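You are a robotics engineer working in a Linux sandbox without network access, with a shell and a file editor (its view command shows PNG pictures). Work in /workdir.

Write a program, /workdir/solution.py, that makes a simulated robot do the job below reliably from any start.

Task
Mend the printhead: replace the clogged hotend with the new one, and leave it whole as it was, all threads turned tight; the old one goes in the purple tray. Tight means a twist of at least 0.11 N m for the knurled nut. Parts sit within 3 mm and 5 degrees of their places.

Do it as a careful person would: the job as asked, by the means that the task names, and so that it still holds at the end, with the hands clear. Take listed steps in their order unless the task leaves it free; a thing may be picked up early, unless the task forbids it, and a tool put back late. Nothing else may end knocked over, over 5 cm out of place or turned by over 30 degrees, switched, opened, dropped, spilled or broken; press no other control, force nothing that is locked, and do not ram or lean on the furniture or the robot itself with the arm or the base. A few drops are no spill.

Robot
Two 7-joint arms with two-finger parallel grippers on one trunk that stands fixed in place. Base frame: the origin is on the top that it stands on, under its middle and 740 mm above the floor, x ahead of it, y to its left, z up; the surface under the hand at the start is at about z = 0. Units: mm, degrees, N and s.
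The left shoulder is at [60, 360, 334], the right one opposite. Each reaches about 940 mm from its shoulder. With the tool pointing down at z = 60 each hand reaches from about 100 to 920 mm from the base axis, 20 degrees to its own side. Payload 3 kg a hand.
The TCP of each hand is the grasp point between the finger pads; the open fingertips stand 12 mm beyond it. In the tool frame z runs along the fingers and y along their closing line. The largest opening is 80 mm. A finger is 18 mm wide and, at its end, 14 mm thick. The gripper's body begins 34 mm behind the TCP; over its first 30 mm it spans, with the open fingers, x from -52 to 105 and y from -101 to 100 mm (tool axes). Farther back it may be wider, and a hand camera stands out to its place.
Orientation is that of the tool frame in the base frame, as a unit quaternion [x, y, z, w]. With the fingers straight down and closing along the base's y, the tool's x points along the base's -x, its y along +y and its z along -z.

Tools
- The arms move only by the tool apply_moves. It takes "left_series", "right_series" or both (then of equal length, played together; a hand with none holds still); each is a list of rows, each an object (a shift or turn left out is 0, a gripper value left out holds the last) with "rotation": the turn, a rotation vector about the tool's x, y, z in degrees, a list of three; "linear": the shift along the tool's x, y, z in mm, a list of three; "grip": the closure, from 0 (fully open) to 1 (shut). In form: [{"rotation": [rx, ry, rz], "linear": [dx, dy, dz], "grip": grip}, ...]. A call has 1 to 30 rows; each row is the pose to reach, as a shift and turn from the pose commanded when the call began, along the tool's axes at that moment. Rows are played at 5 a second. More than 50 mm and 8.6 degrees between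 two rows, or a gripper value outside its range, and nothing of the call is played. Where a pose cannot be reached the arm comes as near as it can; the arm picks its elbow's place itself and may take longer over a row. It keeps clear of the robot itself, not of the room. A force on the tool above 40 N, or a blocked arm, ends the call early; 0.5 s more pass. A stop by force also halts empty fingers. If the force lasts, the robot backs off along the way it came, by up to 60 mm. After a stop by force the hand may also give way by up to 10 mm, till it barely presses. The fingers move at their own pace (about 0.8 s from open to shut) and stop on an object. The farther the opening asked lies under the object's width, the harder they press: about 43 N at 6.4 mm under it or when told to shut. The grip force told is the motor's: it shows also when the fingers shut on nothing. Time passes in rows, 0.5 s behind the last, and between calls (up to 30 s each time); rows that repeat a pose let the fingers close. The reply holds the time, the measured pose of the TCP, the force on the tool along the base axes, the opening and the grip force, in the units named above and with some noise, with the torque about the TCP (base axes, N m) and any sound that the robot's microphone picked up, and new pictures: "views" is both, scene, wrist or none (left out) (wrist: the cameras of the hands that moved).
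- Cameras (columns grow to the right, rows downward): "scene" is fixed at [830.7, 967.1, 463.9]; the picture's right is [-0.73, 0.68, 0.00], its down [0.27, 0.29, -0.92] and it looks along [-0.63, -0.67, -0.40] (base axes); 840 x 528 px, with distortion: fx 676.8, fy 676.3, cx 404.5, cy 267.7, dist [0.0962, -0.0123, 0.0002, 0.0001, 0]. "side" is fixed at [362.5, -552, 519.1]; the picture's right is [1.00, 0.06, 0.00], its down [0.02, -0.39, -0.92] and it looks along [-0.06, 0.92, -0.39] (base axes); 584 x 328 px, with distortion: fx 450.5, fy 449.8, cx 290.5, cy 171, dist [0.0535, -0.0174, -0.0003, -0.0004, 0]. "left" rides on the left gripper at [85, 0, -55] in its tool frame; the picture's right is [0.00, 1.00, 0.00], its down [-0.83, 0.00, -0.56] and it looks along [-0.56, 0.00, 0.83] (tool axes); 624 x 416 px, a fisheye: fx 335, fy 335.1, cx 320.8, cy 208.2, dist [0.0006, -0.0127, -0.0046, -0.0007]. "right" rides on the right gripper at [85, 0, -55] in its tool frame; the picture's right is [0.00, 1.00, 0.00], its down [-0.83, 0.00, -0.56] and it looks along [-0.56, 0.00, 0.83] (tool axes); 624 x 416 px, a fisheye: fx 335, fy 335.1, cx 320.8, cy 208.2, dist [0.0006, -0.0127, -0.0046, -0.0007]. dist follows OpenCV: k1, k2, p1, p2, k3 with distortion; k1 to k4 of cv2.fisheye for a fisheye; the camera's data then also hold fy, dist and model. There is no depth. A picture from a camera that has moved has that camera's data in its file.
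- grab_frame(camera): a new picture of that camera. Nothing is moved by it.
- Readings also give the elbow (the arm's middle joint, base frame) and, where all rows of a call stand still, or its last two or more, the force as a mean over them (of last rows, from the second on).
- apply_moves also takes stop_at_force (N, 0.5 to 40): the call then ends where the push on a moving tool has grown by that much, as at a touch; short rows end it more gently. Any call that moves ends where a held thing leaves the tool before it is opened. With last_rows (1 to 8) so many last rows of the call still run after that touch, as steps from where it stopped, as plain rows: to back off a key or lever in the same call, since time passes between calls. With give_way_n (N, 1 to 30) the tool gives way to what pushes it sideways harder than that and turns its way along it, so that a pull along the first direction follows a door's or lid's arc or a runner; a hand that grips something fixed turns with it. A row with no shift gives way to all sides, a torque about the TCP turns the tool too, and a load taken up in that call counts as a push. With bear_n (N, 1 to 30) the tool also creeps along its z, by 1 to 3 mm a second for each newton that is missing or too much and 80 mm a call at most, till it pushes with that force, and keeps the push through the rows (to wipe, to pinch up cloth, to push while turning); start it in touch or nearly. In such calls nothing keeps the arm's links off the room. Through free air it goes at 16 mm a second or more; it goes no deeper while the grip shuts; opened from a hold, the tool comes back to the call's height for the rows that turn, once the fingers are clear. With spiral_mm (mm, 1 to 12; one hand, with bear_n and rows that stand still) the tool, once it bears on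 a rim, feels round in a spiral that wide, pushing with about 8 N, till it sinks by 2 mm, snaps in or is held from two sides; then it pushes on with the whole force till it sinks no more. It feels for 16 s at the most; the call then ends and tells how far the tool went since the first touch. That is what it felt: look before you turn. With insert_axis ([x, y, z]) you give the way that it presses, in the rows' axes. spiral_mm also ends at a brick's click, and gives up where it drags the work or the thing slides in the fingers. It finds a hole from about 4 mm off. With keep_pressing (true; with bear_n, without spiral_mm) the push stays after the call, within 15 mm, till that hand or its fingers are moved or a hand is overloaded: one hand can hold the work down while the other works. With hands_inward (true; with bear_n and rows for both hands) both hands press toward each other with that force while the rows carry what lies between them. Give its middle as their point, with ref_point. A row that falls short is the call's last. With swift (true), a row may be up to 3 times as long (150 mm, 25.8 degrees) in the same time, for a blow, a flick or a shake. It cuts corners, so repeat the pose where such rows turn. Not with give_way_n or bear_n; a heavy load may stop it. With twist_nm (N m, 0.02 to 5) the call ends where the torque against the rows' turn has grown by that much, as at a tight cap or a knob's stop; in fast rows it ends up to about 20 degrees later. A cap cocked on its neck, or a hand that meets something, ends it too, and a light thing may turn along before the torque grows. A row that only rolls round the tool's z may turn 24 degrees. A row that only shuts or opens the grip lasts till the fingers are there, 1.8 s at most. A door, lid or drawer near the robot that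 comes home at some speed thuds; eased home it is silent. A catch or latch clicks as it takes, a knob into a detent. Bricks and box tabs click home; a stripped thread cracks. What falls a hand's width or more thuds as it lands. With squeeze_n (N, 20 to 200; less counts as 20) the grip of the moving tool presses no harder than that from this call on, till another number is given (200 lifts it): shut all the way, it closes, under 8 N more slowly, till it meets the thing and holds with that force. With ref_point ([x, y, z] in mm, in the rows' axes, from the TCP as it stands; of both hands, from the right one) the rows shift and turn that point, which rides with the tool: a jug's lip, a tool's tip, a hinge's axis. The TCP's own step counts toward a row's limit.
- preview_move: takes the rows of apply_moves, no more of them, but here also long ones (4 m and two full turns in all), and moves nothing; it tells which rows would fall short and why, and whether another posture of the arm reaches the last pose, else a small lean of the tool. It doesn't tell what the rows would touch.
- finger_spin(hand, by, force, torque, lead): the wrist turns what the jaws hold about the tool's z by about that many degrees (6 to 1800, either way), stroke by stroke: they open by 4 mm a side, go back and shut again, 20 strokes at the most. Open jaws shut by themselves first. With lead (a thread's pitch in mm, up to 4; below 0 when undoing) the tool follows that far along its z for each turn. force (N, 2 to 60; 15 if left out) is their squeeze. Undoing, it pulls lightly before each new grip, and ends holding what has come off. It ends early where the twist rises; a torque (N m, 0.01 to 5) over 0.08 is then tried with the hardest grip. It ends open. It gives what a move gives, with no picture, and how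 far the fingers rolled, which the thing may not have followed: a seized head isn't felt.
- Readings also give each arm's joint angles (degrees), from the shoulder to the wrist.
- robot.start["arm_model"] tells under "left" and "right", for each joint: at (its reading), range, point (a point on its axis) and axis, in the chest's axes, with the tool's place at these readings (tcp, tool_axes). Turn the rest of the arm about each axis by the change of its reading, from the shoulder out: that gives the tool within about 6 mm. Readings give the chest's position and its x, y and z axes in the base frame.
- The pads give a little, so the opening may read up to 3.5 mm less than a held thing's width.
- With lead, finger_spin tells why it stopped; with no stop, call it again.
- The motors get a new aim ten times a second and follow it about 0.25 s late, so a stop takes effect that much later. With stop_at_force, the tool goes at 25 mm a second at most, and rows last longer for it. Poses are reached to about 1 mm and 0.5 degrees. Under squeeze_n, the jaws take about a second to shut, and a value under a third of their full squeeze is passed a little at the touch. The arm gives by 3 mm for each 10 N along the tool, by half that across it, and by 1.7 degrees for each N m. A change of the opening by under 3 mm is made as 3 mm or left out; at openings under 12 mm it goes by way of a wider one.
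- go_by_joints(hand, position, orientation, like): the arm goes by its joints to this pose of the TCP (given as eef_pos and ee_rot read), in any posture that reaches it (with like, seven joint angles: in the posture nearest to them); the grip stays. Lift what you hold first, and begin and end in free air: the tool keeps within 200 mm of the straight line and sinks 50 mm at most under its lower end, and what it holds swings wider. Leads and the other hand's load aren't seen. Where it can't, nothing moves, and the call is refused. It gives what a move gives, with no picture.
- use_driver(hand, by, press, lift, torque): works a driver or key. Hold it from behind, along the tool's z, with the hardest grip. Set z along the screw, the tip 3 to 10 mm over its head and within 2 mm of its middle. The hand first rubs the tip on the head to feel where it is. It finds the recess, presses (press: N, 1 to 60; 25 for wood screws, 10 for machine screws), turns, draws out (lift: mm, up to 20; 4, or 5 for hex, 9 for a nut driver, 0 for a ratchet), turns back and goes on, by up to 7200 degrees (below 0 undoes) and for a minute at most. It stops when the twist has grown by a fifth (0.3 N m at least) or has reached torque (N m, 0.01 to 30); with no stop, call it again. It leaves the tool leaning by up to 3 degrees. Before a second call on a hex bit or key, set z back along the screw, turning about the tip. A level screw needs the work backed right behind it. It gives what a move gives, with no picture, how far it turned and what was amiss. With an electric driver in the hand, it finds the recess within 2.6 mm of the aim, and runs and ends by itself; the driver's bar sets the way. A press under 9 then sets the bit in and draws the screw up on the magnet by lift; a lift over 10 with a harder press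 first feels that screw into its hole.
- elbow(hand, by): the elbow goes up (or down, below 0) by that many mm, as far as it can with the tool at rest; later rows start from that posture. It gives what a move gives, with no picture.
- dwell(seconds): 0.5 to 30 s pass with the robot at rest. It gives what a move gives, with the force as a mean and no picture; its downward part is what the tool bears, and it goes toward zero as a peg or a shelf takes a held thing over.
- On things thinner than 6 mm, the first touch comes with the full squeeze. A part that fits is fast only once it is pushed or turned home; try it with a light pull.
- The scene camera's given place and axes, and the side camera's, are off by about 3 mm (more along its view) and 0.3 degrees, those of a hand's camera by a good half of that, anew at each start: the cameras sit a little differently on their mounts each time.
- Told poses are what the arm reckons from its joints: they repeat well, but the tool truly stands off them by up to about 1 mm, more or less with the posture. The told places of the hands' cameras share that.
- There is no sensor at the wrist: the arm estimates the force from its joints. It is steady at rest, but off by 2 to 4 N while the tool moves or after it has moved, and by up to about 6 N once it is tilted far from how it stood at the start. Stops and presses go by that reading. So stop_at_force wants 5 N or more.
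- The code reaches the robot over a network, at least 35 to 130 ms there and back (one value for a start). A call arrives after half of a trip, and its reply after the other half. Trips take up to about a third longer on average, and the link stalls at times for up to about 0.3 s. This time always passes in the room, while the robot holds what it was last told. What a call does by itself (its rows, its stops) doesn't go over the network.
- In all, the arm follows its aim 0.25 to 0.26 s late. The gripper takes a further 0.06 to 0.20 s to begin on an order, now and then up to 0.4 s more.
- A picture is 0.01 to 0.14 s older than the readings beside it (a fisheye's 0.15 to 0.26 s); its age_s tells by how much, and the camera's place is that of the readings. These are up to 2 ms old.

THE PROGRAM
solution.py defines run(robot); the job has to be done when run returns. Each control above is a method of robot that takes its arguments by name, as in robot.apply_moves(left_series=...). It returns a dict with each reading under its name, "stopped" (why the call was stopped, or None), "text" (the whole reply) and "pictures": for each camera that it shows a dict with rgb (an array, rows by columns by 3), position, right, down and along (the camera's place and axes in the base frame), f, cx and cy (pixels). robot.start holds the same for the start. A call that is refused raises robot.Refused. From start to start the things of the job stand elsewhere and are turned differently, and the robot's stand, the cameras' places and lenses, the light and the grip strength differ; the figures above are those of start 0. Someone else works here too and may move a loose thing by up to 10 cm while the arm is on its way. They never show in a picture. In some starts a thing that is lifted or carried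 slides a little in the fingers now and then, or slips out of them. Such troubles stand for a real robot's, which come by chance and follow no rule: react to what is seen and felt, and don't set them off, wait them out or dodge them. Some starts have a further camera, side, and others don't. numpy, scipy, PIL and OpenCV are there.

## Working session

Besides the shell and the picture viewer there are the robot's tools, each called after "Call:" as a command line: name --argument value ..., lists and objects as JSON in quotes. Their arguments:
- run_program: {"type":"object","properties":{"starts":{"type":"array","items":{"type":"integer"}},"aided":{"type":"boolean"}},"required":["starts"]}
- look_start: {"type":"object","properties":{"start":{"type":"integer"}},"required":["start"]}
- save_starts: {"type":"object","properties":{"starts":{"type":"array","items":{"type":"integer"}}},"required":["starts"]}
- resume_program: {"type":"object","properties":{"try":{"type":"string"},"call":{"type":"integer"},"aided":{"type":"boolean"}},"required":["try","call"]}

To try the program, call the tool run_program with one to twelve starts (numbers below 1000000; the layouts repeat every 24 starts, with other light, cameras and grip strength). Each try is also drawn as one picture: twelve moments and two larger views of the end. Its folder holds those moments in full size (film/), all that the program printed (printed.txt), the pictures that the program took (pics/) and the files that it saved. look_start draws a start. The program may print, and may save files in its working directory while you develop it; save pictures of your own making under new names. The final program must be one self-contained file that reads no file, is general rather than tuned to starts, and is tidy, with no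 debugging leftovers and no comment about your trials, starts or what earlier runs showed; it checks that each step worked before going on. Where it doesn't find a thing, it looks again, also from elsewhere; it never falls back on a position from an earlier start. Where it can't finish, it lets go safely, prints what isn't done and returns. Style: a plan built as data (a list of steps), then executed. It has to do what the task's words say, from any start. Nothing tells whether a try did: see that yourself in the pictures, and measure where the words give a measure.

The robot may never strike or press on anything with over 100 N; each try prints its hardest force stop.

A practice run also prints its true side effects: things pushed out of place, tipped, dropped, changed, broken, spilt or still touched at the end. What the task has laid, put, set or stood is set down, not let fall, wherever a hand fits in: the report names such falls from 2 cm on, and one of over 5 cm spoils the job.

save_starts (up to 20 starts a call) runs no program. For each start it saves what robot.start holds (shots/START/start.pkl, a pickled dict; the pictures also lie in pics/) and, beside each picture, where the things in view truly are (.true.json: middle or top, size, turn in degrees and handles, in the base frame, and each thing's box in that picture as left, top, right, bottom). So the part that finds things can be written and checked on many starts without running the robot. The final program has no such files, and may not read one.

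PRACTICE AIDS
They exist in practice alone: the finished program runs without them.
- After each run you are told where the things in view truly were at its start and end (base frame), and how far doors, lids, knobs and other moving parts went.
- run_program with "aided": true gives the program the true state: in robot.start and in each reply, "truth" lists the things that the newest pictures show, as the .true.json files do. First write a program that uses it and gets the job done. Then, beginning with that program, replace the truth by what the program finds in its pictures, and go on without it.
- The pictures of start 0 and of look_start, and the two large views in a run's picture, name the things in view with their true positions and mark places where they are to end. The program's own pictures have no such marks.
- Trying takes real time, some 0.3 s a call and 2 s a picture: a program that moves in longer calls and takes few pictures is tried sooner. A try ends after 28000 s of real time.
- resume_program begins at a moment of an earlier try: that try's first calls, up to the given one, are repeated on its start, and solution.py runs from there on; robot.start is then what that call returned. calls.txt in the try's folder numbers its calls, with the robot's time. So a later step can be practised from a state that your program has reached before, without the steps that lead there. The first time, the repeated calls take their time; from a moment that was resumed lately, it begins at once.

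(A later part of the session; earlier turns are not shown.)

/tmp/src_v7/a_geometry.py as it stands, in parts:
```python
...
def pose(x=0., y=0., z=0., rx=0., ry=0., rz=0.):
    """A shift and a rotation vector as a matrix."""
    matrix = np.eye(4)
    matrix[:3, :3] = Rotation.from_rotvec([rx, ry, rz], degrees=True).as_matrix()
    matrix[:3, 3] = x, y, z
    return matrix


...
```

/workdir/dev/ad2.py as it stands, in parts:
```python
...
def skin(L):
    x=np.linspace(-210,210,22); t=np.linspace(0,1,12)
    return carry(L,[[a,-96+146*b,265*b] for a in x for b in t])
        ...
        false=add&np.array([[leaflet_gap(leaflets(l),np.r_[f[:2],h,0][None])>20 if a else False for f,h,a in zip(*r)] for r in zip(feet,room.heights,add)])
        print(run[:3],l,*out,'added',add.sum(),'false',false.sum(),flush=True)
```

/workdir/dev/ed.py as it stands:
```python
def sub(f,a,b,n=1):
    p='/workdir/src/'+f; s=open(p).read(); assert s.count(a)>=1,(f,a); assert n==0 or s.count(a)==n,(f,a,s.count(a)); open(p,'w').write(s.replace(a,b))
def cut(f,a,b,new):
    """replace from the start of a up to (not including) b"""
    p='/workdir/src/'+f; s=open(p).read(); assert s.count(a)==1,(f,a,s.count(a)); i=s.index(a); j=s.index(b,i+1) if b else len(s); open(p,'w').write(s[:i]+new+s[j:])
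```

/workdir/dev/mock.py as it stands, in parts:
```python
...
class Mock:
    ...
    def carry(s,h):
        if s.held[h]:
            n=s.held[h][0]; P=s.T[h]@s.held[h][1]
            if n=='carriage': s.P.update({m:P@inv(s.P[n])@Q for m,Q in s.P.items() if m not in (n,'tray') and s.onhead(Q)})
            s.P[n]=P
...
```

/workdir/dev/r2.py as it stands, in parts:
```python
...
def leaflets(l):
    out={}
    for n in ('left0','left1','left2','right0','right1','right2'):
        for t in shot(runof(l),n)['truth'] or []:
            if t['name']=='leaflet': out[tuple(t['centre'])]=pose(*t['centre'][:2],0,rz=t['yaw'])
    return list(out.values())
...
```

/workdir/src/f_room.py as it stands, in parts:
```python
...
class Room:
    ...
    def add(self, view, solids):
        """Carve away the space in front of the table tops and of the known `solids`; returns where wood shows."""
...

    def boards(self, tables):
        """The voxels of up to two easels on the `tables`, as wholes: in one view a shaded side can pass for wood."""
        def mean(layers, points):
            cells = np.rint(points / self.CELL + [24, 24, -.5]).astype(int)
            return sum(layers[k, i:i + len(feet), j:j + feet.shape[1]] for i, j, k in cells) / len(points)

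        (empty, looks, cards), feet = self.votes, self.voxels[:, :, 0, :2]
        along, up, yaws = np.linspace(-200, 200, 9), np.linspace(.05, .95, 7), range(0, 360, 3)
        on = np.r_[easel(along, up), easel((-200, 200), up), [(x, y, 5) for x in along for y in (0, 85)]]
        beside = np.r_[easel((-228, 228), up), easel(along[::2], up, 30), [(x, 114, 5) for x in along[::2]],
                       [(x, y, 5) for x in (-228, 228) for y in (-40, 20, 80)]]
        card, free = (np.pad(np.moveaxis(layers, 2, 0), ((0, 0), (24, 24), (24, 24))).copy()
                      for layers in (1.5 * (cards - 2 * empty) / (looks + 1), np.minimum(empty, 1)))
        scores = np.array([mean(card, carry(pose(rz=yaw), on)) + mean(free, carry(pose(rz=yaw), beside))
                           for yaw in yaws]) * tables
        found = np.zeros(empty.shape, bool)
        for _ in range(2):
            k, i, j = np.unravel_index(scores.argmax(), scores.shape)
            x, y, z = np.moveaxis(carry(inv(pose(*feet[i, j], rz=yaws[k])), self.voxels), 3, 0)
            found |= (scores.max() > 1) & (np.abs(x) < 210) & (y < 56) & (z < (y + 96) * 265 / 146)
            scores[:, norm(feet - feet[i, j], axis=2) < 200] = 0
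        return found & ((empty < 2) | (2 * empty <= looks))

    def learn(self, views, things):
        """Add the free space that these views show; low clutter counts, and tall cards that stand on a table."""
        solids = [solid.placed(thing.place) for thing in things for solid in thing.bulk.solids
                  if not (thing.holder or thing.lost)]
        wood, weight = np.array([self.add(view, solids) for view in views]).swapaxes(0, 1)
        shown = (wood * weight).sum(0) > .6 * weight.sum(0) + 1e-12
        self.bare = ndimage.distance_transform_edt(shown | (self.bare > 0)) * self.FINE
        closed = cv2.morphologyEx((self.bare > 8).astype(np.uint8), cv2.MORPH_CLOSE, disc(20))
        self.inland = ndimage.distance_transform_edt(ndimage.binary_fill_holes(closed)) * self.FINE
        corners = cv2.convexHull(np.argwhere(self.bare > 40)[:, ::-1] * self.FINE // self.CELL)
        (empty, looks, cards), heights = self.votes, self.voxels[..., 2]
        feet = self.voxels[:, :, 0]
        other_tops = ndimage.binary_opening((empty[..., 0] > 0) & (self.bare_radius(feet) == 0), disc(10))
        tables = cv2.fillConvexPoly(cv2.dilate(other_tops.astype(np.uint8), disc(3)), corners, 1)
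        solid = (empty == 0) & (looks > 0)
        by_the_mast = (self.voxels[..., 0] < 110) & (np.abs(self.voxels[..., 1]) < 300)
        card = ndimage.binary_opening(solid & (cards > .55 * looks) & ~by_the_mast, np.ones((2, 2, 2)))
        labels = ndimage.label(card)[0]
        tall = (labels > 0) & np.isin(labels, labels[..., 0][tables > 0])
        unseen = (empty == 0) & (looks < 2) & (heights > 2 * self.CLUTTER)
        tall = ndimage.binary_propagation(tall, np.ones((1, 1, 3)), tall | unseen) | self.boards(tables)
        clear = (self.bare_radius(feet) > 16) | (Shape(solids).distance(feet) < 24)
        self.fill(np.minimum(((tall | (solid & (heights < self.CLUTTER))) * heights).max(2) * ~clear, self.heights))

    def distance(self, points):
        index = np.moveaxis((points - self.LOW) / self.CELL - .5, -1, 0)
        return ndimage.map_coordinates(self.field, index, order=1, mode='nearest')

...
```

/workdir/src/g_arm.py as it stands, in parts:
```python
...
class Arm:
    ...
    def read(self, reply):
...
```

```bash
cd /workdir/dev; python3 - <<'EOF'
from ed import *
sub('f_room.py', '''    def boards(self, tables):
        """The voxels of up to two easels on the `tables`, as wholes: in one view a shaded side can pass for wood."""''', '''    def with_easels(self, tall, tables):
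        """The `tall` voxels, put right by the shape of the easels that stand on the `tables`."""''')
cut('f_room.py', "        found = np.zeros(empty.shape, bool)\n", "    def learn(", """        possible = (empty < 2) | (2 * empty <= looks)
        for _ in range(2):
            k, i, j = np.unravel_index(scores.argmax(), scores.shape)
            x, y, z = np.moveaxis(carry(inv(pose(*feet[i, j], rz=yaws[k])), self.voxels), 3, 0)
            ahead = 146 * z / 265 - 96 - y
            if scores.max() > 1.15:
                tall = tall & ~((np.abs(x) < 260) & (y > -180) & (ahead > 18))
            if scores.max() > 1:
                tall = tall | (possible & (np.abs(x) < 210) & (y < 56) & (ahead < 0))
            scores[:, norm(feet - feet[i, j], axis=2) < 200] = 0
        return tall

""")
sub('f_room.py', "tall = ndimage.binary_propagation(tall, np.ones((1, 1, 3)), tall | unseen) | self.boards(tables)", "tall = self.with_easels(ndimage.binary_propagation(tall, np.ones((1, 1, 3)), tall | unseen), tables)")
s=open('ad2.py').read()
s=s.replace("'added',add.sum(),","'front %.0f'%max([room.distance(skin(L)[24:-24]).max() for L in leaflets(l)[:1]],default=0),'removed',((old[run]-room.heights>30)).sum(),'added',add.sum(),")
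open('ad2.py','w').write(s)
EOF
(python3 ad2.py 0 & python3 ad2.py 1; wait) | sed 's/\. / /g; s/\.\]/]/g' > /tmp/o.txt; wc -l /tmp/o.txt; awk '$3>17 || $NF>1' /tmp/o.txt | sort -k2,2n | cut -c1-90; grep -o "front [-0-9]*" /tmp/o.txt | cut -d' ' -f2 | sort -n | uniq -c | tr '\n' ' '; echo;  awk '{print $2":"$(NF-4)}' /tmp/o.txt | sort -n | tr '\n' ' '
```

```text
72 /tmp/o.txt
015 0 19 at [337  79 169] n>25 0 front 15 removed 302 added 5 false 0
018 6 18 at [395 -24 265] n>25 0 front 5 removed 213 added 74 false 1
025 6 18 at [395 -24 265] n>25 0 front 5 removed 254 added 62 false 0
010 14 49 at [ 145 -423  265] n>25 5 front 27 removed 328 added 9 false 0
010 16 20 at [617  16 265] n>25 0 front 9 removed 178 added 10 false 0
010 18 19 at [793 -50 265] n>25 0 front 115 removed 300 added 10 false 1
018 18 21 at [793 -50 265] n>25 0 front 120 removed 299 added 8 false 0
010 20 front 0 removed 0 added 0 false 0
015 20 front 0 removed 0 added 0 false 0
017 20 front 0 removed 0 added 0 false 0
018 20 front 0 removed 0 added 0 false 0
      1 -0       6 0       4 1       3 2       2 3      13 4      14 5      12 6       7 7       2 8       2 9       1 10       1 11       1 15       1 27       1 115       1 120 
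0:302 0:319 0:323 0:351 0:355 0:358 0:359 1:365 1:371 1:380 2:245 2:264 2:266 2:269 2:487 3:243 3:253 3:255 3:256 3:266 4:341 4:360 4:361 4:369 4:370 5:334 5:335 5:338 6:213 6:253 6:254 6:259 7:289 7:289 7:296 7:297 8:345 8:366 9:311 9:321 9:322 10:0 11:305 11:324 12:269 12:280 12:293 13:346 14:0 14:328 15:360 16:162 16:178 17:179 17:183 17:184 17:205 18:299 18:300 19:198 19:226 19:238 19:242 19:242 19:244 20:0 20:0 20:0 20:0 21:349 22:312 23:382 
```

```bash
cd /workdir; ls; wc -l src/*.py; cat dev/all.sh; cat dev/build.sh; ls runs | tail -20
```

```text
__pycache__
dev
pics
runs
shots
solution.py
src
start0
    80 src/a_geometry.py
   109 src/b_shapes.py
   184 src/c_things.py
   249 src/d_vision.py
   116 src/e_kinematics.py
   123 src/f_room.py
   123 src/g_arm.py
   177 src/h_planner.py
   209 src/i_eyes.py
   351 src/j_job.py
   390 src/k_steps.py
  2111 total
#!/bin/bash
# usage: all.sh "layouts A" "layouts B" [opts]
cd /workdir/dev; A=$1; B=$2; shift 2
export OMP_NUM_THREADS=1 OPENBLAS_NUM_THREADS=1
python3 -u mock.py $A "$@" > /tmp/a.txt 2>&1 &
python3 -u mock.py $B "$@" > /tmp/b.txt 2>&1; wait; cat /tmp/a.txt /tmp/b.txt
#!/bin/bash
# build.sh            -> final program;  build.sh 'python settings' -> with harness
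cd /workdir; cat src/[a-z]_*.py > solution.py
if [ -n "$1" ]; then cat dev/harness.py >> solution.py; printf '%s\n' "$1" >> solution.py; fi
python3 -c "import ast;ast.parse(open('/workdir/solution.py').read())" && wc -l solution.py
021_start193
021_start197
021_start200
021_start201
022_start216
022_start218
022_start219
022_start235
023_start240
023_start242
023_start243
023_start259
024_start240
024_start243
024_start246
024_start249
025_start270
025_start271
025_start278
025_start281
```

```bash
cd /workdir; cat src/k_steps.py
```

```text
class Job(Mover):
    """The steps of the repair. Each can be begun again, from whatever state a trouble has left."""

    def __init__(self, robot):
        super().__init__(robot)
        self.team, self.worker, self.home = [], None, None

    # ---- getting ready

    def look_round(self, _):
        """Find the head, the tray and the new hotend, and what else stands on the table."""
        views = self.survey()
        loose = [self.head, self.tray, self.things['new hotend']]
        for part in self.things.values():
            if part not in loose:
                part.holder, part.offset, part.sure = self.head, part.seat, True
        for thing in loose:
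            if not self.eyes.spot(views, thing, AHEAD, 800):
                raise Trouble(f'the {thing.name} is nowhere to be seen')
        for part in self.things.values():
            part.lost = False
        self.planner.room.learn(views, loose)

    def work_costs(self, arm):
        """How awkward each part on the head is for an arm; a nut wants room for the hand all round."""
        parts = [part for part in self.things.values() if part.holder is self.head]
        costs = [[hold.cost + self.hold_cost(part, part.place, hold) for hold in self.square_holds(part, [arm])]
                 for part in parts]
        return [min(some) if part.period else (min(some) + np.minimum(some, 8).mean()) / 2
                for part, some in zip(parts, costs)]

    def sliding_holds(self, goal):
        """The holds on the head's motor, each with what it costs to get to a pose with it."""
        holds = [Hold(-lean / 10, arm, self.head.square_grasp(0) @ pose(ry=lean), 0, self.head.width)
                 for arm in self.arms for lean in (0, -15, -30)]
        return [hold._replace(cost=hold.cost + self.hold_cost(self.head, goal, hold)) for hold in holds]

    def slide_head(self, goal):
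        """Take the head by its motor and slide it over the table."""
        head = self.head
        hold = self.visit(head, self.sliding_holds(goal))
        if hold is None:
            raise Trouble('no hand can slide the head')
        arm, place = hold.arm, head.place
        self.home = place if self.home is None else self.home
        self.straddle(arm, head, place @ hold.grasp)
        self.close_on(arm, head, place, hold.width)
        try:
            way = line(arm.aim, level(goal, place[2, 3]) @ inv(place) @ arm.aim, 6)
            arm.play([(tool, None) for tool in way[:arm.reachable(way[:30])]])
        finally:
            if head.holder:
                self.let_go(head)
        arm.rise()
        self.eyes.locate(arm.look(), head, arm.doubt)
        if norm((head.place - goal)[:2, 3]) > 25:
            raise Trouble('the head has not slid far enough')

    def make_room(self, head):
        """Slide the head a little way, if the hands get at it much better there."""
        def price(goal):
            head.put(goal)
            cost = min(sum(self.work_costs(arm)) for arm in self.arms)
            head.put(start)
            return cost + (0 if goal is start else self.best_hold(head, start, self.sliding_holds(goal))[0] / 4)

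        if head.lost:
            self.find(head)
        start = head.place
        goals = [(SLIDE + far / 40, pose(*far * way) @ start)
                 for far in (40, 80, 120) for way in circle(np.arange(0, 360, 30))]
        option = cheapest([(0, start)] + [goal for goal in goals if self.planner.can_slide(head, goal[1])], price)[1]
        if option and option[1] is not start:
            self.slide_head(option[1])

    def put_back(self, head):
        if head.lost:
            self.find(head)
        if self.home is not None and norm((head.place - self.home)[:2, 3]) > 25:
            self.slide_head(self.home)

    def measure_head(self, head):
        """Choose the hands for the work on the head, and measure the head with their cameras."""
        if head.lost:
            self.find(head)
        costs = np.array([self.work_costs(arm) for arm in self.arms])
        team = min([0, 1], [0], [1], key=lambda team: costs[team].min(0).sum() + 15 * len(team))
        self.team = [self.arms[k] for k in team]
        for arm in self.team:
            self.calibrate(arm)

    def calibrate(self, arm):
        """Look at the head with the hand rolled in different ways."""
        head = self.head
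        views, places, turns = [], [], []
        for _ in range(4):
            tools = {turn: head.place @ pose(z=OVER_STUDS, rz=turn - 90) @ pose(ry=180) for turn in range(0, 360, 30)}
            options = [(abs(wrap(turn)) / 180 + sum(max(110 - abs(wrap(turn - other)), 0) / 8 for other in turns), turn)
                       for turn in tools if turn not in turns]
            option = cheapest(options, lambda turn: self.reach(arm, head, tools[turn]).cost)[1]
            if option:
                self.travel(arm, self.reach(arm, head, tools[option[1]]).joints)
                views.append(arm.look(60))
                places.append(self.eyes.locate(views[-1], head, 3))
                turns.append(option[1])
        if len(views) < 2:
            raise Trouble('no hand gets at the head')
        self.eyes.calibrate(arm, views, places)

    # ---- work on the head

    def over(self, thing, skew=0.):
        """Bring the open hand over a part on the head and look; returns the tool's pose on the part."""
        if self.head.lost:
            self.find(self.head)
        hold = self.best_hold(thing, thing.place, self.square_holds(thing, self.team))[1]
        if hold is None:
            raise Trouble(f'no hand gets at the {thing.name}')
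        self.worker, grasp = hold.arm, pose(rz=hold.skew + skew) @ hold.grasp
        self.approach(self.worker, thing, thing.place @ grasp)
        tool = thing.place @ grasp
        self.worker.move(raised(tool, self.eyes.table + OVER_STUDS - tool[2, 3]))
        self.eyes.follow_head(self.worker.look(thing.width + (8 if thing.width < 30 else 12)))
        return level(thing.place, thing.place[2, 3]) @ grasp

    def palm_limit(self, thing):
        """The TCP height below which the palm may meet a stud, as it does over the parts that are off the middle."""
        return self.eyes.table + PALM_ON_STUD * (abs(thing.seat[1, 3]) > 10)

    def unseat(self, thing):
        """Take a part straight up from the head, if it is there."""
        self.examine(thing)
        if thing.holder is not self.head:
            return
        thing.offset, skew = thing.seat, (3.5, 5, 2)[self.attempt % 3] if 'hotend' in thing.name else 0
        tool, arm = self.over(thing, skew), self.worker
        self.straddle(arm, thing, tool, self.palm_limit(thing))
        self.close_on(arm, thing, thing.place @ pose(rz=skew), thing.width)
        if arm.feel(raised(arm.aim, min(self.eyes.table + STUD_TOP + 3 - thing.place[2, 3], 60)), 16, 0):
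            self.let_go(thing, self.head)
            raise Trouble(f'the {thing.name} is stuck on the head')
        arm.rise()

    def aligned(self, thing, z, nudge=(0, 0)):
        """The upright pose of the tool that holds a part over its seat, with its underside at height `z`."""
        arm = thing.holder
        seat = self.head.place @ pose(*thing.seat[:2, 3] + nudge, z)
        tool = level(arm.aim, 0) @ pose(ry=180)
        if thing.period:
            tool = pose(rz=yaw_of(seat) - yaw_of(tool @ thing.offset)) @ tool
        return pose(*(seat - tool @ thing.offset)[:3, 3]) @ tool

    def sinks(self, thing, z, nudge):
        """Lower the held part over its seat; tells whether it got down to a height, or as far as the palm lets it."""
        arm, goal = thing.holder, self.aligned(thing, z, nudge)
        arm.feel(goal, 12)
        return arm.aim[2, 3] < max(goal[2, 3] + 2.5, self.palm_limit(thing))

    def check_load(self, view, thing):
        """Set a part down, to take it anew, if it has shifted in the fingers."""
        if not self.eyes.follow_load(view, thing):
            self.set_down(thing)
            raise Trouble(f'the {thing.name} sat askew in the fingers')

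    def thread_on(self, thing, depth):
        """Bring a part to the head and lower it over the studs, until its underside is at `depth`."""
        if self.head.lost:
            self.find(self.head)
        self.stand_up(thing)
        seats = [self.head.place @ thing.seat @ pose(rz=turn) for turn in ((0,) if thing.period else range(0, 360, 30))]
        self.bring(thing, seats, self.square_holds(thing, self.team))
        arm = self.worker = thing.holder
        for nudge in NUDGES:
            arm.move(self.aligned(thing, STUD_TOP + 10), 10)
            view = arm.look()
            self.check_load(view, thing)
            self.eyes.follow_head(view)
            arm.move(self.aligned(thing, STUD_TOP + 3, nudge), 4)
            if all(self.sinks(thing, z, nudge) for z in (STUD_TOP - 12, depth) if z >= depth):
                return
        raise Trouble(f'the {thing.name} does not go down on the head')

    def seated(self, thing):
        """Look whether a part sits in its place on the head."""
        arm = self.worker
        arm.move(raised(arm.aim, self.eyes.table + OVER_STUDS - 7 - arm.aim[2, 3]))
        for shift in (0, 20):
            arm.move(arm.aim @ pose(shift))
            view = arm.look(max(thing.width + 9, 40))
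            self.eyes.follow_head(view)
            if self.eyes.follow_part(view, thing):
                miss = motion(thing.seat, thing.offset)
                return norm(miss[:3]) < 2.8 and norm(miss[3:5]) < 4
        return False

    # ---- nuts

    def roll_range(self):
        """How far the hand can roll from where it is, both ways; rolling up tightens."""
        arm, ends = self.worker, []
        for way in (-1, 1):
            rolls, sense = way * np.arange(12, 265, 12), way * MIRROR[arm.hand][1]
            joints = arm.joints + np.outer(sense * np.abs(rolls), np.eye(7)[6])
            free = (sense * (joints[:, 6] + 45) < 132) & (self.planner.sweep(arm, joints, [self.head]) > 8)
            tools = [arm.aim @ pose(rz=roll) for roll in rolls[:np.cumprod(free).sum()]]
            ends.append(12 * way * arm.reachable(tools) if tools else 0)
        if ends[1] - ends[0] < 48:
            arm.awkward.append(arm.joints)
            raise Trouble('the hand has no room to turn')
        return ends

    def strokes(self, nut, way):
        """Turn a nut, stroke by stroke; after each, with the nut still gripped, yields its height over its seat."""
        arm, (start, end) = self.worker, self.roll_range()[::way]
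        axis, roll = arm.aim, 0
        while True:
            back, forth = (np.linspace(a, b, int(np.ceil(abs(b - a) / 24)) + 1) for a, b in ((roll, start), (start, end)))
            height = (nut.offset - nut.seat)[2, 3]
            grip = nut.width - (5 if height < .3 else 3)
            arm.play([(axis @ pose(rz=angle), nut.width + 7) for angle in back]
                     + [(axis @ pose(z=(angle - start) * PITCH / 360, rz=angle), grip) for angle in forth])
            if arm.squeeze < 4:
                nut.lose()
                raise Trouble(f'the {nut.name} is not on its stud')
            rise = (start - end) * PITCH / 360
            axis, roll, nut.offset = raised(axis, rise), end, raised(nut.offset, rise)
            yield height + rise

    def comes_off(self, nut):
        """Pull lightly at the gripped nut; if it comes off, the hand keeps it."""
        arm, before = self.worker, self.worker.aim
        place = level(before, nut.place[2, 3]) @ pose(rz=90)
        if arm.feel(raised(before, 10), 7, 10):
            arm.move(before)
            return False
        nut.put(arm.place @ inv(before) @ place, arm)
        arm.load = nut
        return True

    # ---- the steps

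    def undo(self, nut):
        self.examine(nut)
        if nut.holder is self.head:
            tool = self.over(nut)
            self.straddle(self.worker, nut, tool)
            for height in self.strokes(nut, -1):
                if height > THREAD and self.comes_off(nut):
                    break
                if height > THREAD + 2:
                    nut.offset = raised(nut.offset, -2)
                    raise Trouble(f'the {nut.name} does not come off')
        if nut.holder:
            self.set_down(nut)

    def take_off(self, thing):
        self.unseat(thing)
        if thing.holder:
            self.set_down(thing)

    def discard(self, thing):
        self.unseat(thing)
        if self.tray.lost:
            self.find(self.tray)
        expected = self.tray.place
        places = [expected @ pose(z=TRAY_FLOOR, rz=turn) for turn in range(0, 360, 30)]
        place = self.bring(thing, places, self.holds(thing, (0,), (0,)))
        arm = thing.holder
        self.eyes.locate(arm.look(), self.tray, arm.doubt)
        shift = (self.tray.place - expected)[:3, 3]
        if norm(shift) > 20:
            raise Trouble('the tray has moved')
        self.lower(thing, pose(*shift[:2]) @ place)
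        self.let_go(thing, self.tray)
        arm.move(raised(arm.aim, 38))
        if self.eyes.match(arm.look(), thing, thing.place, (8, 8, 0, 0, 0, 12), (2, 2, 3, 0, 0, 2))[0] < .7 * RECOGNISED:
            thing.lose()
            raise Trouble(f'the {thing.name} is not in the tray')

    def put_on(self, thing):
        self.unseat(thing)
        self.thread_on(thing, thing.seat[2, 3])
        self.let_go(thing, self.head)
        thing.offset = thing.seat
        if not self.seated(thing):
            raise Trouble(f'the {thing.name} does not sit in its place')

    def fasten(self, nut):
        self.examine(nut)
        if nut.holder is self.head:
            tool = self.over(nut)
            self.straddle(self.worker, nut, tool)
        else:
            self.thread_on(nut, nut.seat[2, 3] + THREAD)
            self.check_load(self.worker.look(), nut)
            self.let_go(nut, self.head)
            nut.offset = raised(nut.seat, THREAD)
            tool = level(self.worker.aim, 0) @ pose(ry=180)
            self.worker.move(pose(*(nut.place - tool)[:3, 3] + nut.grip_height * UP) @ tool)
        arm, caught = self.worker, False
        for height in self.strokes(nut, 1):
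            if not caught and height < THREAD - 1:
                if self.comes_off(nut):
                    raise Trouble(f'the {nut.name} has not caught the thread')
                caught = True
            if height < -.9:
                break
        nut.offset = nut.seat
        arm.grip(nut.width + 7)
        arm.move(raised(arm.aim, -height))
        tight = any(arm.tighten(TIGHT) for _ in range(3))
        if not (self.seated(nut) and tight):
            nut.offset = raised(nut.seat, max((nut.offset - nut.seat)[2, 3], 0))
            raise Trouble(f'the {nut.name} is not tight')

    def withdraw(self, _):
        for arm in self.arms:
            if np.abs(arm.joints - arm.rest).max() > 40:
                self.travel(arm, arm.rest)

    # ---- troubles

    def back_off(self):
        """After a trouble: open an empty hand a little, and go up."""
        for arm in self.arms:
            if not arm.load and arm.squeeze > 4:
                arm.grip(min(arm.opening + 9, 80))
            arm.rise()

    def empty_hands(self, _):
        self.back_off()
        for arm in self.arms:
            if arm.load:
                self.set_down(arm.load)

    def give_up(self):
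        """Leave everything at rest, with the hands clear."""
        perform(self, Job.empty_hands, 'carriage', 'set down what the hands hold')
        perform(self, Job.withdraw, 'carriage', 'take the hands away')


TIGHT = .14  # N m, with a margin over the 0.11 that is asked for
ATTEMPTS = 8

PLAN = [
    (Job.look_round, 'carriage', 'find the things'),
    (Job.make_room, 'carriage', 'get the head into easy reach'),
    (Job.measure_head, 'carriage', 'measure the head'),
    (Job.undo, 'front nut', 'undo the front nut'),
    (Job.undo, 'rear nut', 'undo the rear nut'),
    (Job.take_off, 'grille', 'take off the grille'),
    (Job.take_off, 'fan', 'take off the fan'),
    (Job.take_off, 'shroud', 'take off the shroud'),
    (Job.take_off, 'duct', 'take off the cooling duct'),
    (Job.take_off, 'clamp', 'take off the neck clamp'),
    (Job.discard, 'old hotend', 'put the clogged hotend in the purple tray'),
    (Job.put_on, 'new hotend', 'put in the new hotend'),
    (Job.put_on, 'clamp', 'put on the neck clamp'),
    (Job.put_on, 'duct', 'put on the cooling duct'),
    (Job.put_on, 'shroud', 'put on the shroud'),
    (Job.put_on, 'fan', 'put on the fan'),
    (Job.put_on, 'grille', 'put on the grille'),
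    (Job.fasten, 'rear nut', 'turn the rear nut tight'),
    (Job.fasten, 'front nut', 'turn the front nut tight'),
    (Job.put_back, 'carriage', 'leave the head where it stood'),
    (Job.withdraw, 'carriage', 'take the hands away'),
]


def perform(job, step, name, words):
    """Do one step of the plan, beginning it again after a trouble; tells whether it is done."""
    for job.attempt in range(ATTEMPTS):
        try:
            if job.attempt:
                job.back_off()
            step(job, job.things[name])
            return True
        except Exception as trouble:
            print(f'Trying to {words}: {trouble}')
    return False


def run(robot):
    job = Job(robot)
    for number, step in enumerate(PLAN):
        if not perform(job, *step):
            job.give_up()
            print('Not done:', '; '.join(words for _, _, words in PLAN[number:]))
            return
    print('The printhead is mended.')
```

```bash
cd /workdir; cat src/g_arm.py src/j_job.py
```

```text
# ----------------------------------------------------------------------------------------- arm

class Arm:
    """One arm: where its tool is (`place`), where it was last told to be (`aim`) and what it holds."""

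    def __init__(self, robot, hand):
        self.robot, self.hand = robot, hand
        self.mount, self.doubt = CAMERA, 3.
        self.rest = outlook(hand, 140, 620, 520)
        self.load, self.awkward, self.refused = None, [], []
        self.read(robot.start)
        self.aim, self.hover = self.place, 420

    def read(self, reply):
        self.place = pose(*reply[f'{self.hand}_eef_pos'])
        self.place[:3, :3] = Rotation.from_quat(reply[f'{self.hand}_ee_rot']).as_matrix()
        self.joints = np.array(reply[f'{self.hand}_joint angles'], float)
        self.opening, self.squeeze = reply[f'{self.hand}_grip_width'], reply[f'{self.hand}_grip_force']
        if self.load and self.squeeze < 4:
            thing, self.load, self.aim = self.load, None, self.place
            thing.lose()
            raise Trouble(f'the {thing.name} slipped out of the fingers')

    def rows(self, way):
        """The rows for a list of (pose, opening or None)."""
        steps = [motion(self.aim, tool).tolist() for tool, _ in way]
        return [{'linear': step[:3], 'rotation': step[3:], **({} if opening is None else {'grip': 1 - opening / 80})}
                for step, (_, opening) in zip(steps, way)]

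    def reachable(self, tools):
        """How many of these poses, one after the other, are in reach."""
        rows = self.rows([(tool, None) for tool in tools])
        text = self.robot.preview_move(**{f'{self.hand}_series': rows})['text']
        short = re.search(r'fall short\D*(\d+)', text)
        return int(short[1]) - 1 if short else len(tools)

    def play(self, way, force=None):
        """Go through a list of (pose, opening or None); with `force`, tells whether a touch ended it."""
        options = {'stop_at_force': force} if force else {}
        for first in range(0, len(way), 30):
            part = way[first:first + 30]
            reply = self.robot.apply_moves(**{f'{self.hand}_series': self.rows(part)}, **options)
            tools, self.aim = [self.aim] + [tool for tool, _ in part], part[-1][0]
            self.read(reply)
            if reply['stopped'] and force and re.search("row's line|passed its limit", reply['text']):
                passed = [tool for start, end in zip(tools, tools[1:]) for tool in line(start, end, .2)]
                self.aim = min(passed, key=lambda tool: norm(tool[:3, 3] - self.place[:3, 3]))
                return True
            self.check_arrival(reply)
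        return False

    def check_arrival(self, reply):
        miss = motion(self.aim, self.place)
        dragging = self.load and self.load.seat is None
        if reply['stopped'] or norm(miss[:3]) > (12 if dragging else 6) or norm(miss[3:]) > 4:
            self.aim = self.place
            self.awkward.append(self.joints)
            raise Trouble(reply['stopped'] or f'the {self.hand} arm fell short')

    def move(self, goal, step=40., opening=None):
        self.play([(tool, opening) for tool in line(self.aim, goal, step)])

    def feel(self, goal, force, slowly=14.):
        """Go straight to a pose, the last stretch slowly; tells whether something was touched."""
        way = motion(self.aim, goal)
        share = 1 - slowly / (norm(way[:3]) + 1e-6)
        near = self.aim @ pose(*way * max(share, 0))
        tools = (line(self.aim, near, 5) if share > 0 else []) + line(near, goal, 1.5)
        return self.play([(tool, None) for tool in tools], force)

    def descend(self, goal, force, lowest):
        """Feel down to a pose; tells whether the tool got under `lowest`. The arm's friction can pass for a touch."""
        return any(not self.feel(goal, force + more) or self.aim[2, 3] < lowest for more in (0, 4, 8))

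    def grip(self, opening):
        self.play([(self.aim, opening)])

    def rise(self):
        """Go straight up to the height that the tool came down from, as far as that is in reach."""
        if self.hover > self.aim[2, 3] + 1:
            way = line(self.aim, raised(self.aim, self.hover - self.aim[2, 3]), 25)
            self.play([(tool, None) for tool in way[:self.reachable(way)]])

    def swing(self, goal):
        """Take the joints straight to a posture, in as many legs as the robot wants; tells whether it got there."""
        for _ in range(8):
            legs = [goal] + [self.joints + share * (goal - self.joints) for share in (.7, .5, .35, .2)]
            legs = [leg for leg in legs if leg is goal or np.abs(leg - self.joints).max() > 12]
            reached = next((leg for leg in legs if direct(self.hand, self.joints, leg) and self.go(leg)), None)
            if reached is None or reached is goal:
                break
        if reached is not goal:
            self.refused.append((self.joints + goal) / 2)
        return reached is goal

    def go(self, joints):
        """Go to a posture by the joints; tells whether the robot would do so."""
        tool = skeleton(self.hand, joints[None])[0][0]
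        orientation = Rotation.from_matrix(tool[:3, :3]).as_quat().tolist()
        try:
            reply = self.robot.go_by_joints(hand=self.hand, position=tool[:3, 3].tolist(), orientation=orientation,
                                            like=joints.tolist())
        except self.robot.Refused:
            return False
        self.aim, self.hover = tool, tool[2, 3]
        self.read(reply)
        self.check_arrival(reply)
        return True

    def tighten(self, torque):
        """Let the wrist turn what is between the fingers; tells whether the twist rose to `torque`."""
        reply = self.robot.finger_spin(hand=self.hand, by=240, force=20, torque=torque, lead=PITCH)
        self.read(reply)
        self.aim = self.place
        return 'rose to the torque' in reply['text']

    def look(self, opening=None):
        """Come to rest, with the fingers at this opening, and take a picture."""
        self.grip(opening)
        picture = self.robot.grab_frame(camera=self.hand)['pictures'][self.hand]
        return View(picture, self.place[:3, 3], self.opening, self.mount)


# ------------------------------------------------------------------------------------- the job

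# A way to take a thing: the tool's pose on it, after the thing has been turned by `skew` about its z.
Hold = namedtuple('Hold', 'cost arm grasp skew width')

# Bearing, distance and pitch of the views that cover the table.
SURVEY = {'left': ((45, 470, 35), (0, 560, 25), (-50, 450, 40)),
          'right': ((25, 520, 25), (-15, 620, 25), (-55, 450, 40))}
AHEAD = np.array([400., 0., 0.])  # the middle of what the hands can reach
PALM_ON_STUD = 71  # a TCP height on the head that the palm lets it reach everywhere
NUDGES = ((0, 0), (0, 0), (0, 1.2), (0, -1.2), (1, 0), (-1, 0), (0, 2.4), (0, -2.4))  # for a part that does not go down
LEANS = (0, -10, 10, -20, 20, -35, 35, 50)
RELAY = 3.5  # what it costs to set a thing down on the way and take it anew
SLIDE = 8  # what it costs to slide the head there and back


def opening_for(thing, hold):
    return min(hold.width + 14 + abs(hold.skew) * (thing.period > 0 and abs(hold.skew) < 90) / 2, 80)


class Mover:
    """Takes the hands to the things, and the things to their places on the table."""

    def __init__(self, robot):
        self.robot, self.things = robot, make_things()
        self.head, self.tray = self.things['carriage'], self.things['tray']
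        self.arms = [Arm(robot, 'left'), Arm(robot, 'right')]
        self.planner, self.eyes = Planner(list(self.things.values()), self.arms), Eyes(self.things)
        self.shifts, self.attempt = itertools.cycle((0, 20, -12)), 0

    def travel(self, arm, goal):
        """Take an arm to a posture; the other one makes room first."""
        for other in self.arms:
            if other is not arm and goal is not arm.rest and np.abs(other.joints - other.rest).max() > 40:
                self.travel(other, other.rest)
        arm.rise()
        arm.refused.clear()
        for _ in range(4):
            way = self.planner.route(arm, goal)
            if way is None:
                break
            if all(arm.swing(joints) for joints in way):
                return
            if np.abs(arm.joints - goal).max() < 20:
                break
        arm.awkward.append(goal)
        raise Trouble(f'the {arm.hand} arm finds no way')

    def touched(self, thing, tool):
        """What the hand may come close to when it takes or leaves a thing at this pose."""
        return [thing] + [other for other in (self.head, self.tray)
                          if other.distance(tool[:3, 3] * [1, 1, 0] + 14 * UP) < -7]

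    def reach(self, arm, thing, tool, opening=None):
        touching = self.touched(thing, tool)
        opening = opening or (arm.opening if arm.load else thing.width) + 12
        return self.planner.reach(arm, tool, opening, touching, OVER_STUDS if self.head in touching else 70)

    def approach(self, arm, thing, tool, opening=None):
        """Bring a hand over the pose at which it is to take or leave a thing."""
        if arm.load:
            arm.rise()
        above = raised(tool, arm.aim[2, 3] - tool[2, 3])
        reach = self.reach(arm, thing, tool, opening)
        if reach.joints is None:
            raise Trouble(f'the {arm.hand} hand does not get at the {thing.name}')
        if np.abs(motion(arm.aim, above)).max() > 12 or np.abs(arm.joints - reach.joints).max() > 45:
            self.travel(arm, reach.joints)
        way = line(arm.aim, tool, 40)
        if arm.reachable(way) < len(way):
            arm.awkward.append(reach.joints)
            self.planner.blocked.append(tool)
            raise Trouble(f'the {arm.hand} hand does not get down to the {thing.name}')

    def survey(self):
        """Pictures of the whole table from high up, each time from somewhat other places."""
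        shift, views = next(self.shifts), []
        for arm in self.arms:
            for bearing, distance, pitch in SURVEY[arm.hand]:
                self.travel(arm, outlook(arm.hand, bearing + shift, distance, 430, pitch))
                views.append(arm.look())
        return views

    def views_of(self, point):
        """Pictures of a point's surroundings, from up to three sides."""
        views = []
        options = [(cost + arm.doubt, arm, joints) for arm in self.arms if not arm.load
                   for cost, joints in self.planner.viewpoints(arm, point)]
        for _, arm, joints in sorted(options, key=lambda option: option[0])[:3]:
            self.travel(arm, joints)
            views.append(arm.look(80))
        return views

    def find(self, thing):
        """Look for a thing round the place where it was, and then ever farther afield."""
        middle = thing.place[:3, 3]
        views = self.views_of(middle)
        if not (views and self.eyes.spot(views, thing, middle, 260, PLAIN)):
            views += self.survey()
            region = (AHEAD, 800) if thing.origin is None else (middle, 350 + 60 * self.attempt)
            if not self.eyes.spot(views, thing, *region):
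                self.eyes.false_leads.clear()
                raise Trouble(f'the {thing.name} is nowhere to be seen')
        if norm(thing.place[:2, 3] - middle[:2]) > 120:
            views += self.views_of(thing.place[:3, 3])
        self.planner.room.learn(views, self.things.values())

    def holds(self, thing, leans=LEANS, tilts=(0, -14, 14)):
        """The ways in which a thing may be taken from the table; long things turn into line between the fingers."""
        holds = []
        for number, (turn, y, width) in enumerate(thing.grips):
            turns, skews = (0, 180), (0, -20, 20, -40, 40) if width <= 30 else (0,)
            if not thing.period:
                turns, skews = (0,), range(0, 360, 30)
            for about, lean, tilt in itertools.product(turns, leans, tilts if width <= thing.height else (0,)):
                grasp = thing.grasp(turn + about, y, width, lean, tilt)
                cost = number / 2 + about / 200 + (abs(lean) + abs(tilt)) / 10
                holds += [Hold(cost + abs(skew) * (thing.period > 0) / 10, arm, grasp, skew, width)
                          for arm in self.arms for skew in skews]
        return holds

    def square_holds(self, thing, arms):
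        """The ways in which these arms may hold a thing for the work on the head."""
        turns, skews = ((0, 180), (0,)) if thing.period else ((0,), range(0, 360, 30))
        return [Hold(turn / 200, arm, thing.square_grasp(turn), skew, thing.width)
                for arm, turn, skew in itertools.product(arms, turns, skews)]

    def hold_cost(self, thing, place, hold):
        tool, opening = place @ pose(rz=hold.skew) @ hold.grasp, opening_for(thing, hold)
        cost, hand = self.reach(hold.arm, thing, tool, opening).cost, hand_balls(opening)
        for bed in self.touched(thing, tool)[1:]:
            if bed not in (thing, thing.holder):
                gaps = bed.shape.distance(carry(inv(bed.place) @ tool, hand[:, :3])) - hand[:, 3]
                cost += np.maximum(2 - gaps, 0).sum() / 3
        return cost

    def best_hold(self, thing, place, holds):
        return cheapest(holds, lambda *way: self.hold_cost(thing, place, Hold(0, *way)))

    def hover(self, thing, hold):
        """Bring the open hand close over a thing, and take a picture."""
        tool = thing.place @ pose(rz=hold.skew) @ hold.grasp
        self.approach(hold.arm, thing, tool, opening_for(thing, hold))
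        lowest = OVER_STUDS if self.head in self.touched(thing, tool) else 52
        hold.arm.move(raised(tool, max(lowest - tool[2, 3], 38)), opening=opening_for(thing, hold))
        return hold.arm.look()

    def visit(self, thing, holds, limit=np.inf):
        """See exactly where a thing lies, from a hand that can take it; returns the hold, if any is in reach."""
        for _ in range(4):
            expected = thing.place
            cost, hold = self.best_hold(thing, expected, holds)
            if cost >= limit:
                return None
            self.eyes.locate(self.hover(thing, hold), thing, hold.arm.doubt)
            shift = np.abs(motion(expected, thing.place)).max()
            if shift < 4 or shift < 12 and self.hold_cost(thing, thing.place, hold) < cost + 1:
                return hold
        raise Trouble(f'the {thing.name} does not keep still')

    def straddle(self, arm, thing, tool, lowest=0.):
        """Go down with the open fingers on both sides of a thing, at least to `lowest` if not to the pose."""
        arm.move(raised(tool, arm.aim[2, 3] - tool[2, 3]))
        if not arm.descend(tool, 9, max(tool[2, 3] + 3, lowest)):
            self.planner.blocked.append(tool)
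            raise Trouble(f'the fingers do not get round the {thing.name}')

    def close_on(self, arm, thing, place, width):
        """Grip a thing, which thereby comes to lie at `place`."""
        arm.grip(width - (4 if thing.period else 3))
        if arm.squeeze < 6 or abs(arm.opening - width + 1) > 3:
            arm.grip(width + 10)
            self.planner.blocked.append(arm.aim)
            raise Trouble(f'the fingers have not got the {thing.name}')
        thing.put(place, arm)
        arm.load = thing

    def let_go(self, thing, holder=None):
        arm, thing.holder.load = thing.holder, None
        thing.put(thing.place if holder else level(thing.place, self.eyes.floor(thing)), holder)
        arm.grip(arm.opening + 10)

    def pick(self, thing, holds, limit=np.inf):
        """Take a thing from the table with one of these holds; returns it, if any was in reach."""
        hold = self.visit(thing, holds, limit)
        if hold:
            place = thing.place @ pose(rz=hold.skew)
            self.straddle(hold.arm, thing, place @ hold.grasp)
            self.close_on(hold.arm, thing, place, hold.width)
        return hold

    def hemmed_in(self, thing):
        """For a thing that no hand gets at: move a part that lies next to it away; returns the trouble to raise."""
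        loose = [(other.distance(thing.place[:3, 3] + 5 * UP), other) for other in self.things.values()
                 if other.seat is not None and other is not thing and not (other.holder or other.lost)]
        for distance, other in sorted(loose, key=lambda pair: pair[0]):
            if distance < thing.radius + 35 and self.pick(other, self.holds(other)):
                self.set_down(other)
                return Trouble(f'the {other.name} was in the way')
        return self.eyes.miss(thing, f'no hand gets at the {thing.name}')

    def take(self, thing, holds):
        """Get a thing into a hand with one of these holds, moving it to a better place first if that pays."""
        if thing.holder not in self.arms:
            others = self.holds(thing)
            relayed = RELAY + min(hold.cost for hold in holds) + self.best_hold(thing, thing.place, others)[0]
            hold = self.pick(thing, holds, relayed)
            if hold:
                return hold
            if not self.pick(thing, others):
                raise self.hemmed_in(thing)
        self.set_down(thing, holds)
        hold = self.pick(thing, holds)
        if not hold:
            raise Trouble(f'no hand can take the {thing.name} the right way')
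        return hold

    def lower(self, thing, place):
        """Lower the held thing until it rests at a place."""
        arm, tool = thing.holder, place @ inv(thing.offset)
        arm.move(raised(tool, arm.aim[2, 3] - tool[2, 3]))
        arm.move(raised(tool, min(32, arm.aim[2, 3] - tool[2, 3])))
        if not arm.descend(raised(tool, -.5), 8, tool[2, 3] + 12):
            raise Trouble(f'something is under the {thing.name}')

    def set_down(self, thing, holds=()):
        """Put the held thing on a bare spot of the table, where one of these `holds` can take it again."""
        arm, grasp = thing.holder, inv(thing.offset)

        def price(place):
            cost = self.reach(arm, thing, place @ grasp).cost
            return cost + self.best_hold(thing, place, holds)[0] - least if holds and cost < np.inf else cost

        least = min([hold.cost for hold in holds], default=0)
        takers = [hold.arm for hold in holds if hold.cost == least][:1]
        options = [(cost + abs(wrap(turn)) / 300, level(spot @ pose(rz=yaw_of(thing.place) + turn), self.eyes.table))
                   for cost, spot in self.planner.spots(thing, self.head.place[:3, 3], {arm, *takers})
                   for turn in range(0, 360, 45)]
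        option = cheapest(options, price)[1]
        if option is None:
            raise Trouble(f'there is no room for the {thing.name} on the table')
        self.approach(arm, thing, option[1] @ grasp)
        self.lower(thing, option[1])
        self.let_go(thing)
        arm.move(raised(arm.aim, 38))
        if not thing.fallen:
            self.eyes.locate(arm.look(), thing, arm.doubt)

    def bring(self, thing, places, holds):
        """Carry a thing over one of these places, setting it down on the way if its hold has to change."""
        def best_place(arm, grasp):
            return cheapest([(0, place) for place in places], lambda place: self.reach(arm, thing, place @ grasp).cost)

        grasps = {(hold.arm, hold.grasp.tobytes()): hold.grasp for hold in holds}
        costs = {key: best_place(key[0], grasp)[0] for key, grasp in grasps.items()}
        holds = [hold._replace(cost=hold.cost + costs[hold.arm, hold.grasp.tobytes()]) for hold in holds]
        relayed = RELAY + min(hold.cost for hold in holds)
        if thing.holder not in self.arms or best_place(thing.holder, inv(thing.offset))[0] >= relayed:
            self.take(thing, holds)
        option = best_place(thing.holder, inv(thing.offset))[1]
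        if option is None:
            self.set_down(thing)
            raise Trouble(f'the {thing.name} cannot be brought to its place')
        self.approach(thing.holder, thing, option[1] @ inv(thing.offset))
        return option[1]

    # ---- things that have fallen

    def inspect(self, thing):
        """Look closely at a fallen thing, from up to three sides; tells whether it lies flat or in its seat."""
        views, turns = [], []
        for _ in range(3):
            holds = [Hold(abs(lean) / 10 + arm.doubt + sum(max(100 - abs(wrap(turn - other)), 0) / 10 for other in turns),
                          arm, raised(thing.grasp(0, 0, 0, lean), 20), turn, 50)
                     for arm in self.arms for turn in range(0, 360, 30) for lean in LEANS]
            hold = cheapest(holds, lambda arm, grasp, turn, _: self.reach(
                arm, thing, thing.place @ pose(rz=turn) @ grasp, 80).cost)[1]
            if hold is None:
                raise self.hemmed_in(thing)
            views.append(self.hover(thing, hold))
            turns.append(hold.skew)
            if self.eyes.identify(views[-1], thing, hold.arm.doubt):
                return True
        self.eyes.estimate(views, thing)
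        return False

    def rescue(self, thing):
        """Lift a thing off whatever it is propped up on."""
        hold = self.best_hold(thing, thing.place, [hold for hold in self.holds(thing) if not hold.skew])[1]
        if hold is None:
            raise self.hemmed_in(thing)
        arm, tool, opening = hold.arm, thing.place @ hold.grasp, min(hold.width + 20, 80)
        self.approach(arm, thing, tool, opening)
        arm.grip(opening)
        self.straddle(arm, thing, tool, tool[2, 3] + 14)
        self.close_on(arm, thing, thing.place, hold.width)
        if arm.feel(raised(arm.aim, 30), 16, 0):
            self.let_go(thing)
            raise self.eyes.miss(thing, f'the {thing.name} is caught')

    def feel_block(self, hotend):
        """Tell by the width of its heater block whether a hotend lies upright, which hardly shows in a picture."""
        arm = self.take(hotend, [hold for hold in self.holds(hotend) if hold.width == BLOCK_GRIP[2]]).arm
        hotend.lay(hotend.sides[int(arm.opening > BLOCK_GRIP[2] + .7)])
        self.let_go(hotend)
        arm.rise()

    def examine(self, thing):
        """Find a thing that is lost; if it may have fallen, get it to lie flat, and see on which side."""
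        for _ in range(4):
            if thing.lost:
                self.find(thing)
            if thing.holder is self.head or not thing.fallen:
                return
            if thing.holder:
                self.set_down(thing)
            if not self.inspect(thing):
                self.rescue(thing)
            elif not thing.holder:
                if thing.name == 'new hotend':
                    self.feel_block(thing)
                thing.fallen = False
        raise Trouble(f'the {thing.name} does not lie flat')

    def tip_back(self, thing):
        """Give a thing a quarter turn: take it with the hand leaning one way, and leave it leaning the other."""
        def grasps():
            more = 10 * (thing.height > 40)
            return [[thing.grasp(turn + about, y, width, lean) for lean in (55 + more, -25 - more)[::way]]
                    for about, way in ((0, 1), (180, -1))]

        turn, y, width = thing.grips[-1]
        hold = self.take(thing, [Hold(0, arm, grasp, skew, width) for grasp, _ in grasps()
                                 for arm in self.arms for skew in range(0, 360, thing.period or 30)])
        way = [np.allclose(grasp, hold.grasp) for grasp, _ in grasps()].index(True)
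        thing.lay(thing.sides[thing.sides.index(thing.side) - 1])
        thing.offset, thing.fallen = inv(grasps()[way][1]), True
        self.set_down(thing)

    def stand_up(self, thing):
        """See to it that a thing is in a hand or on the table, the right way up."""
        for _ in range(4):
            self.examine(thing)
            if thing.holder is self.head:
                raise Trouble(f'the {thing.name} has fallen onto the head')
            if thing.side is thing.upright:
                return
            self.tip_back(thing)
        raise Trouble(f'the {thing.name} does not stand up')
```

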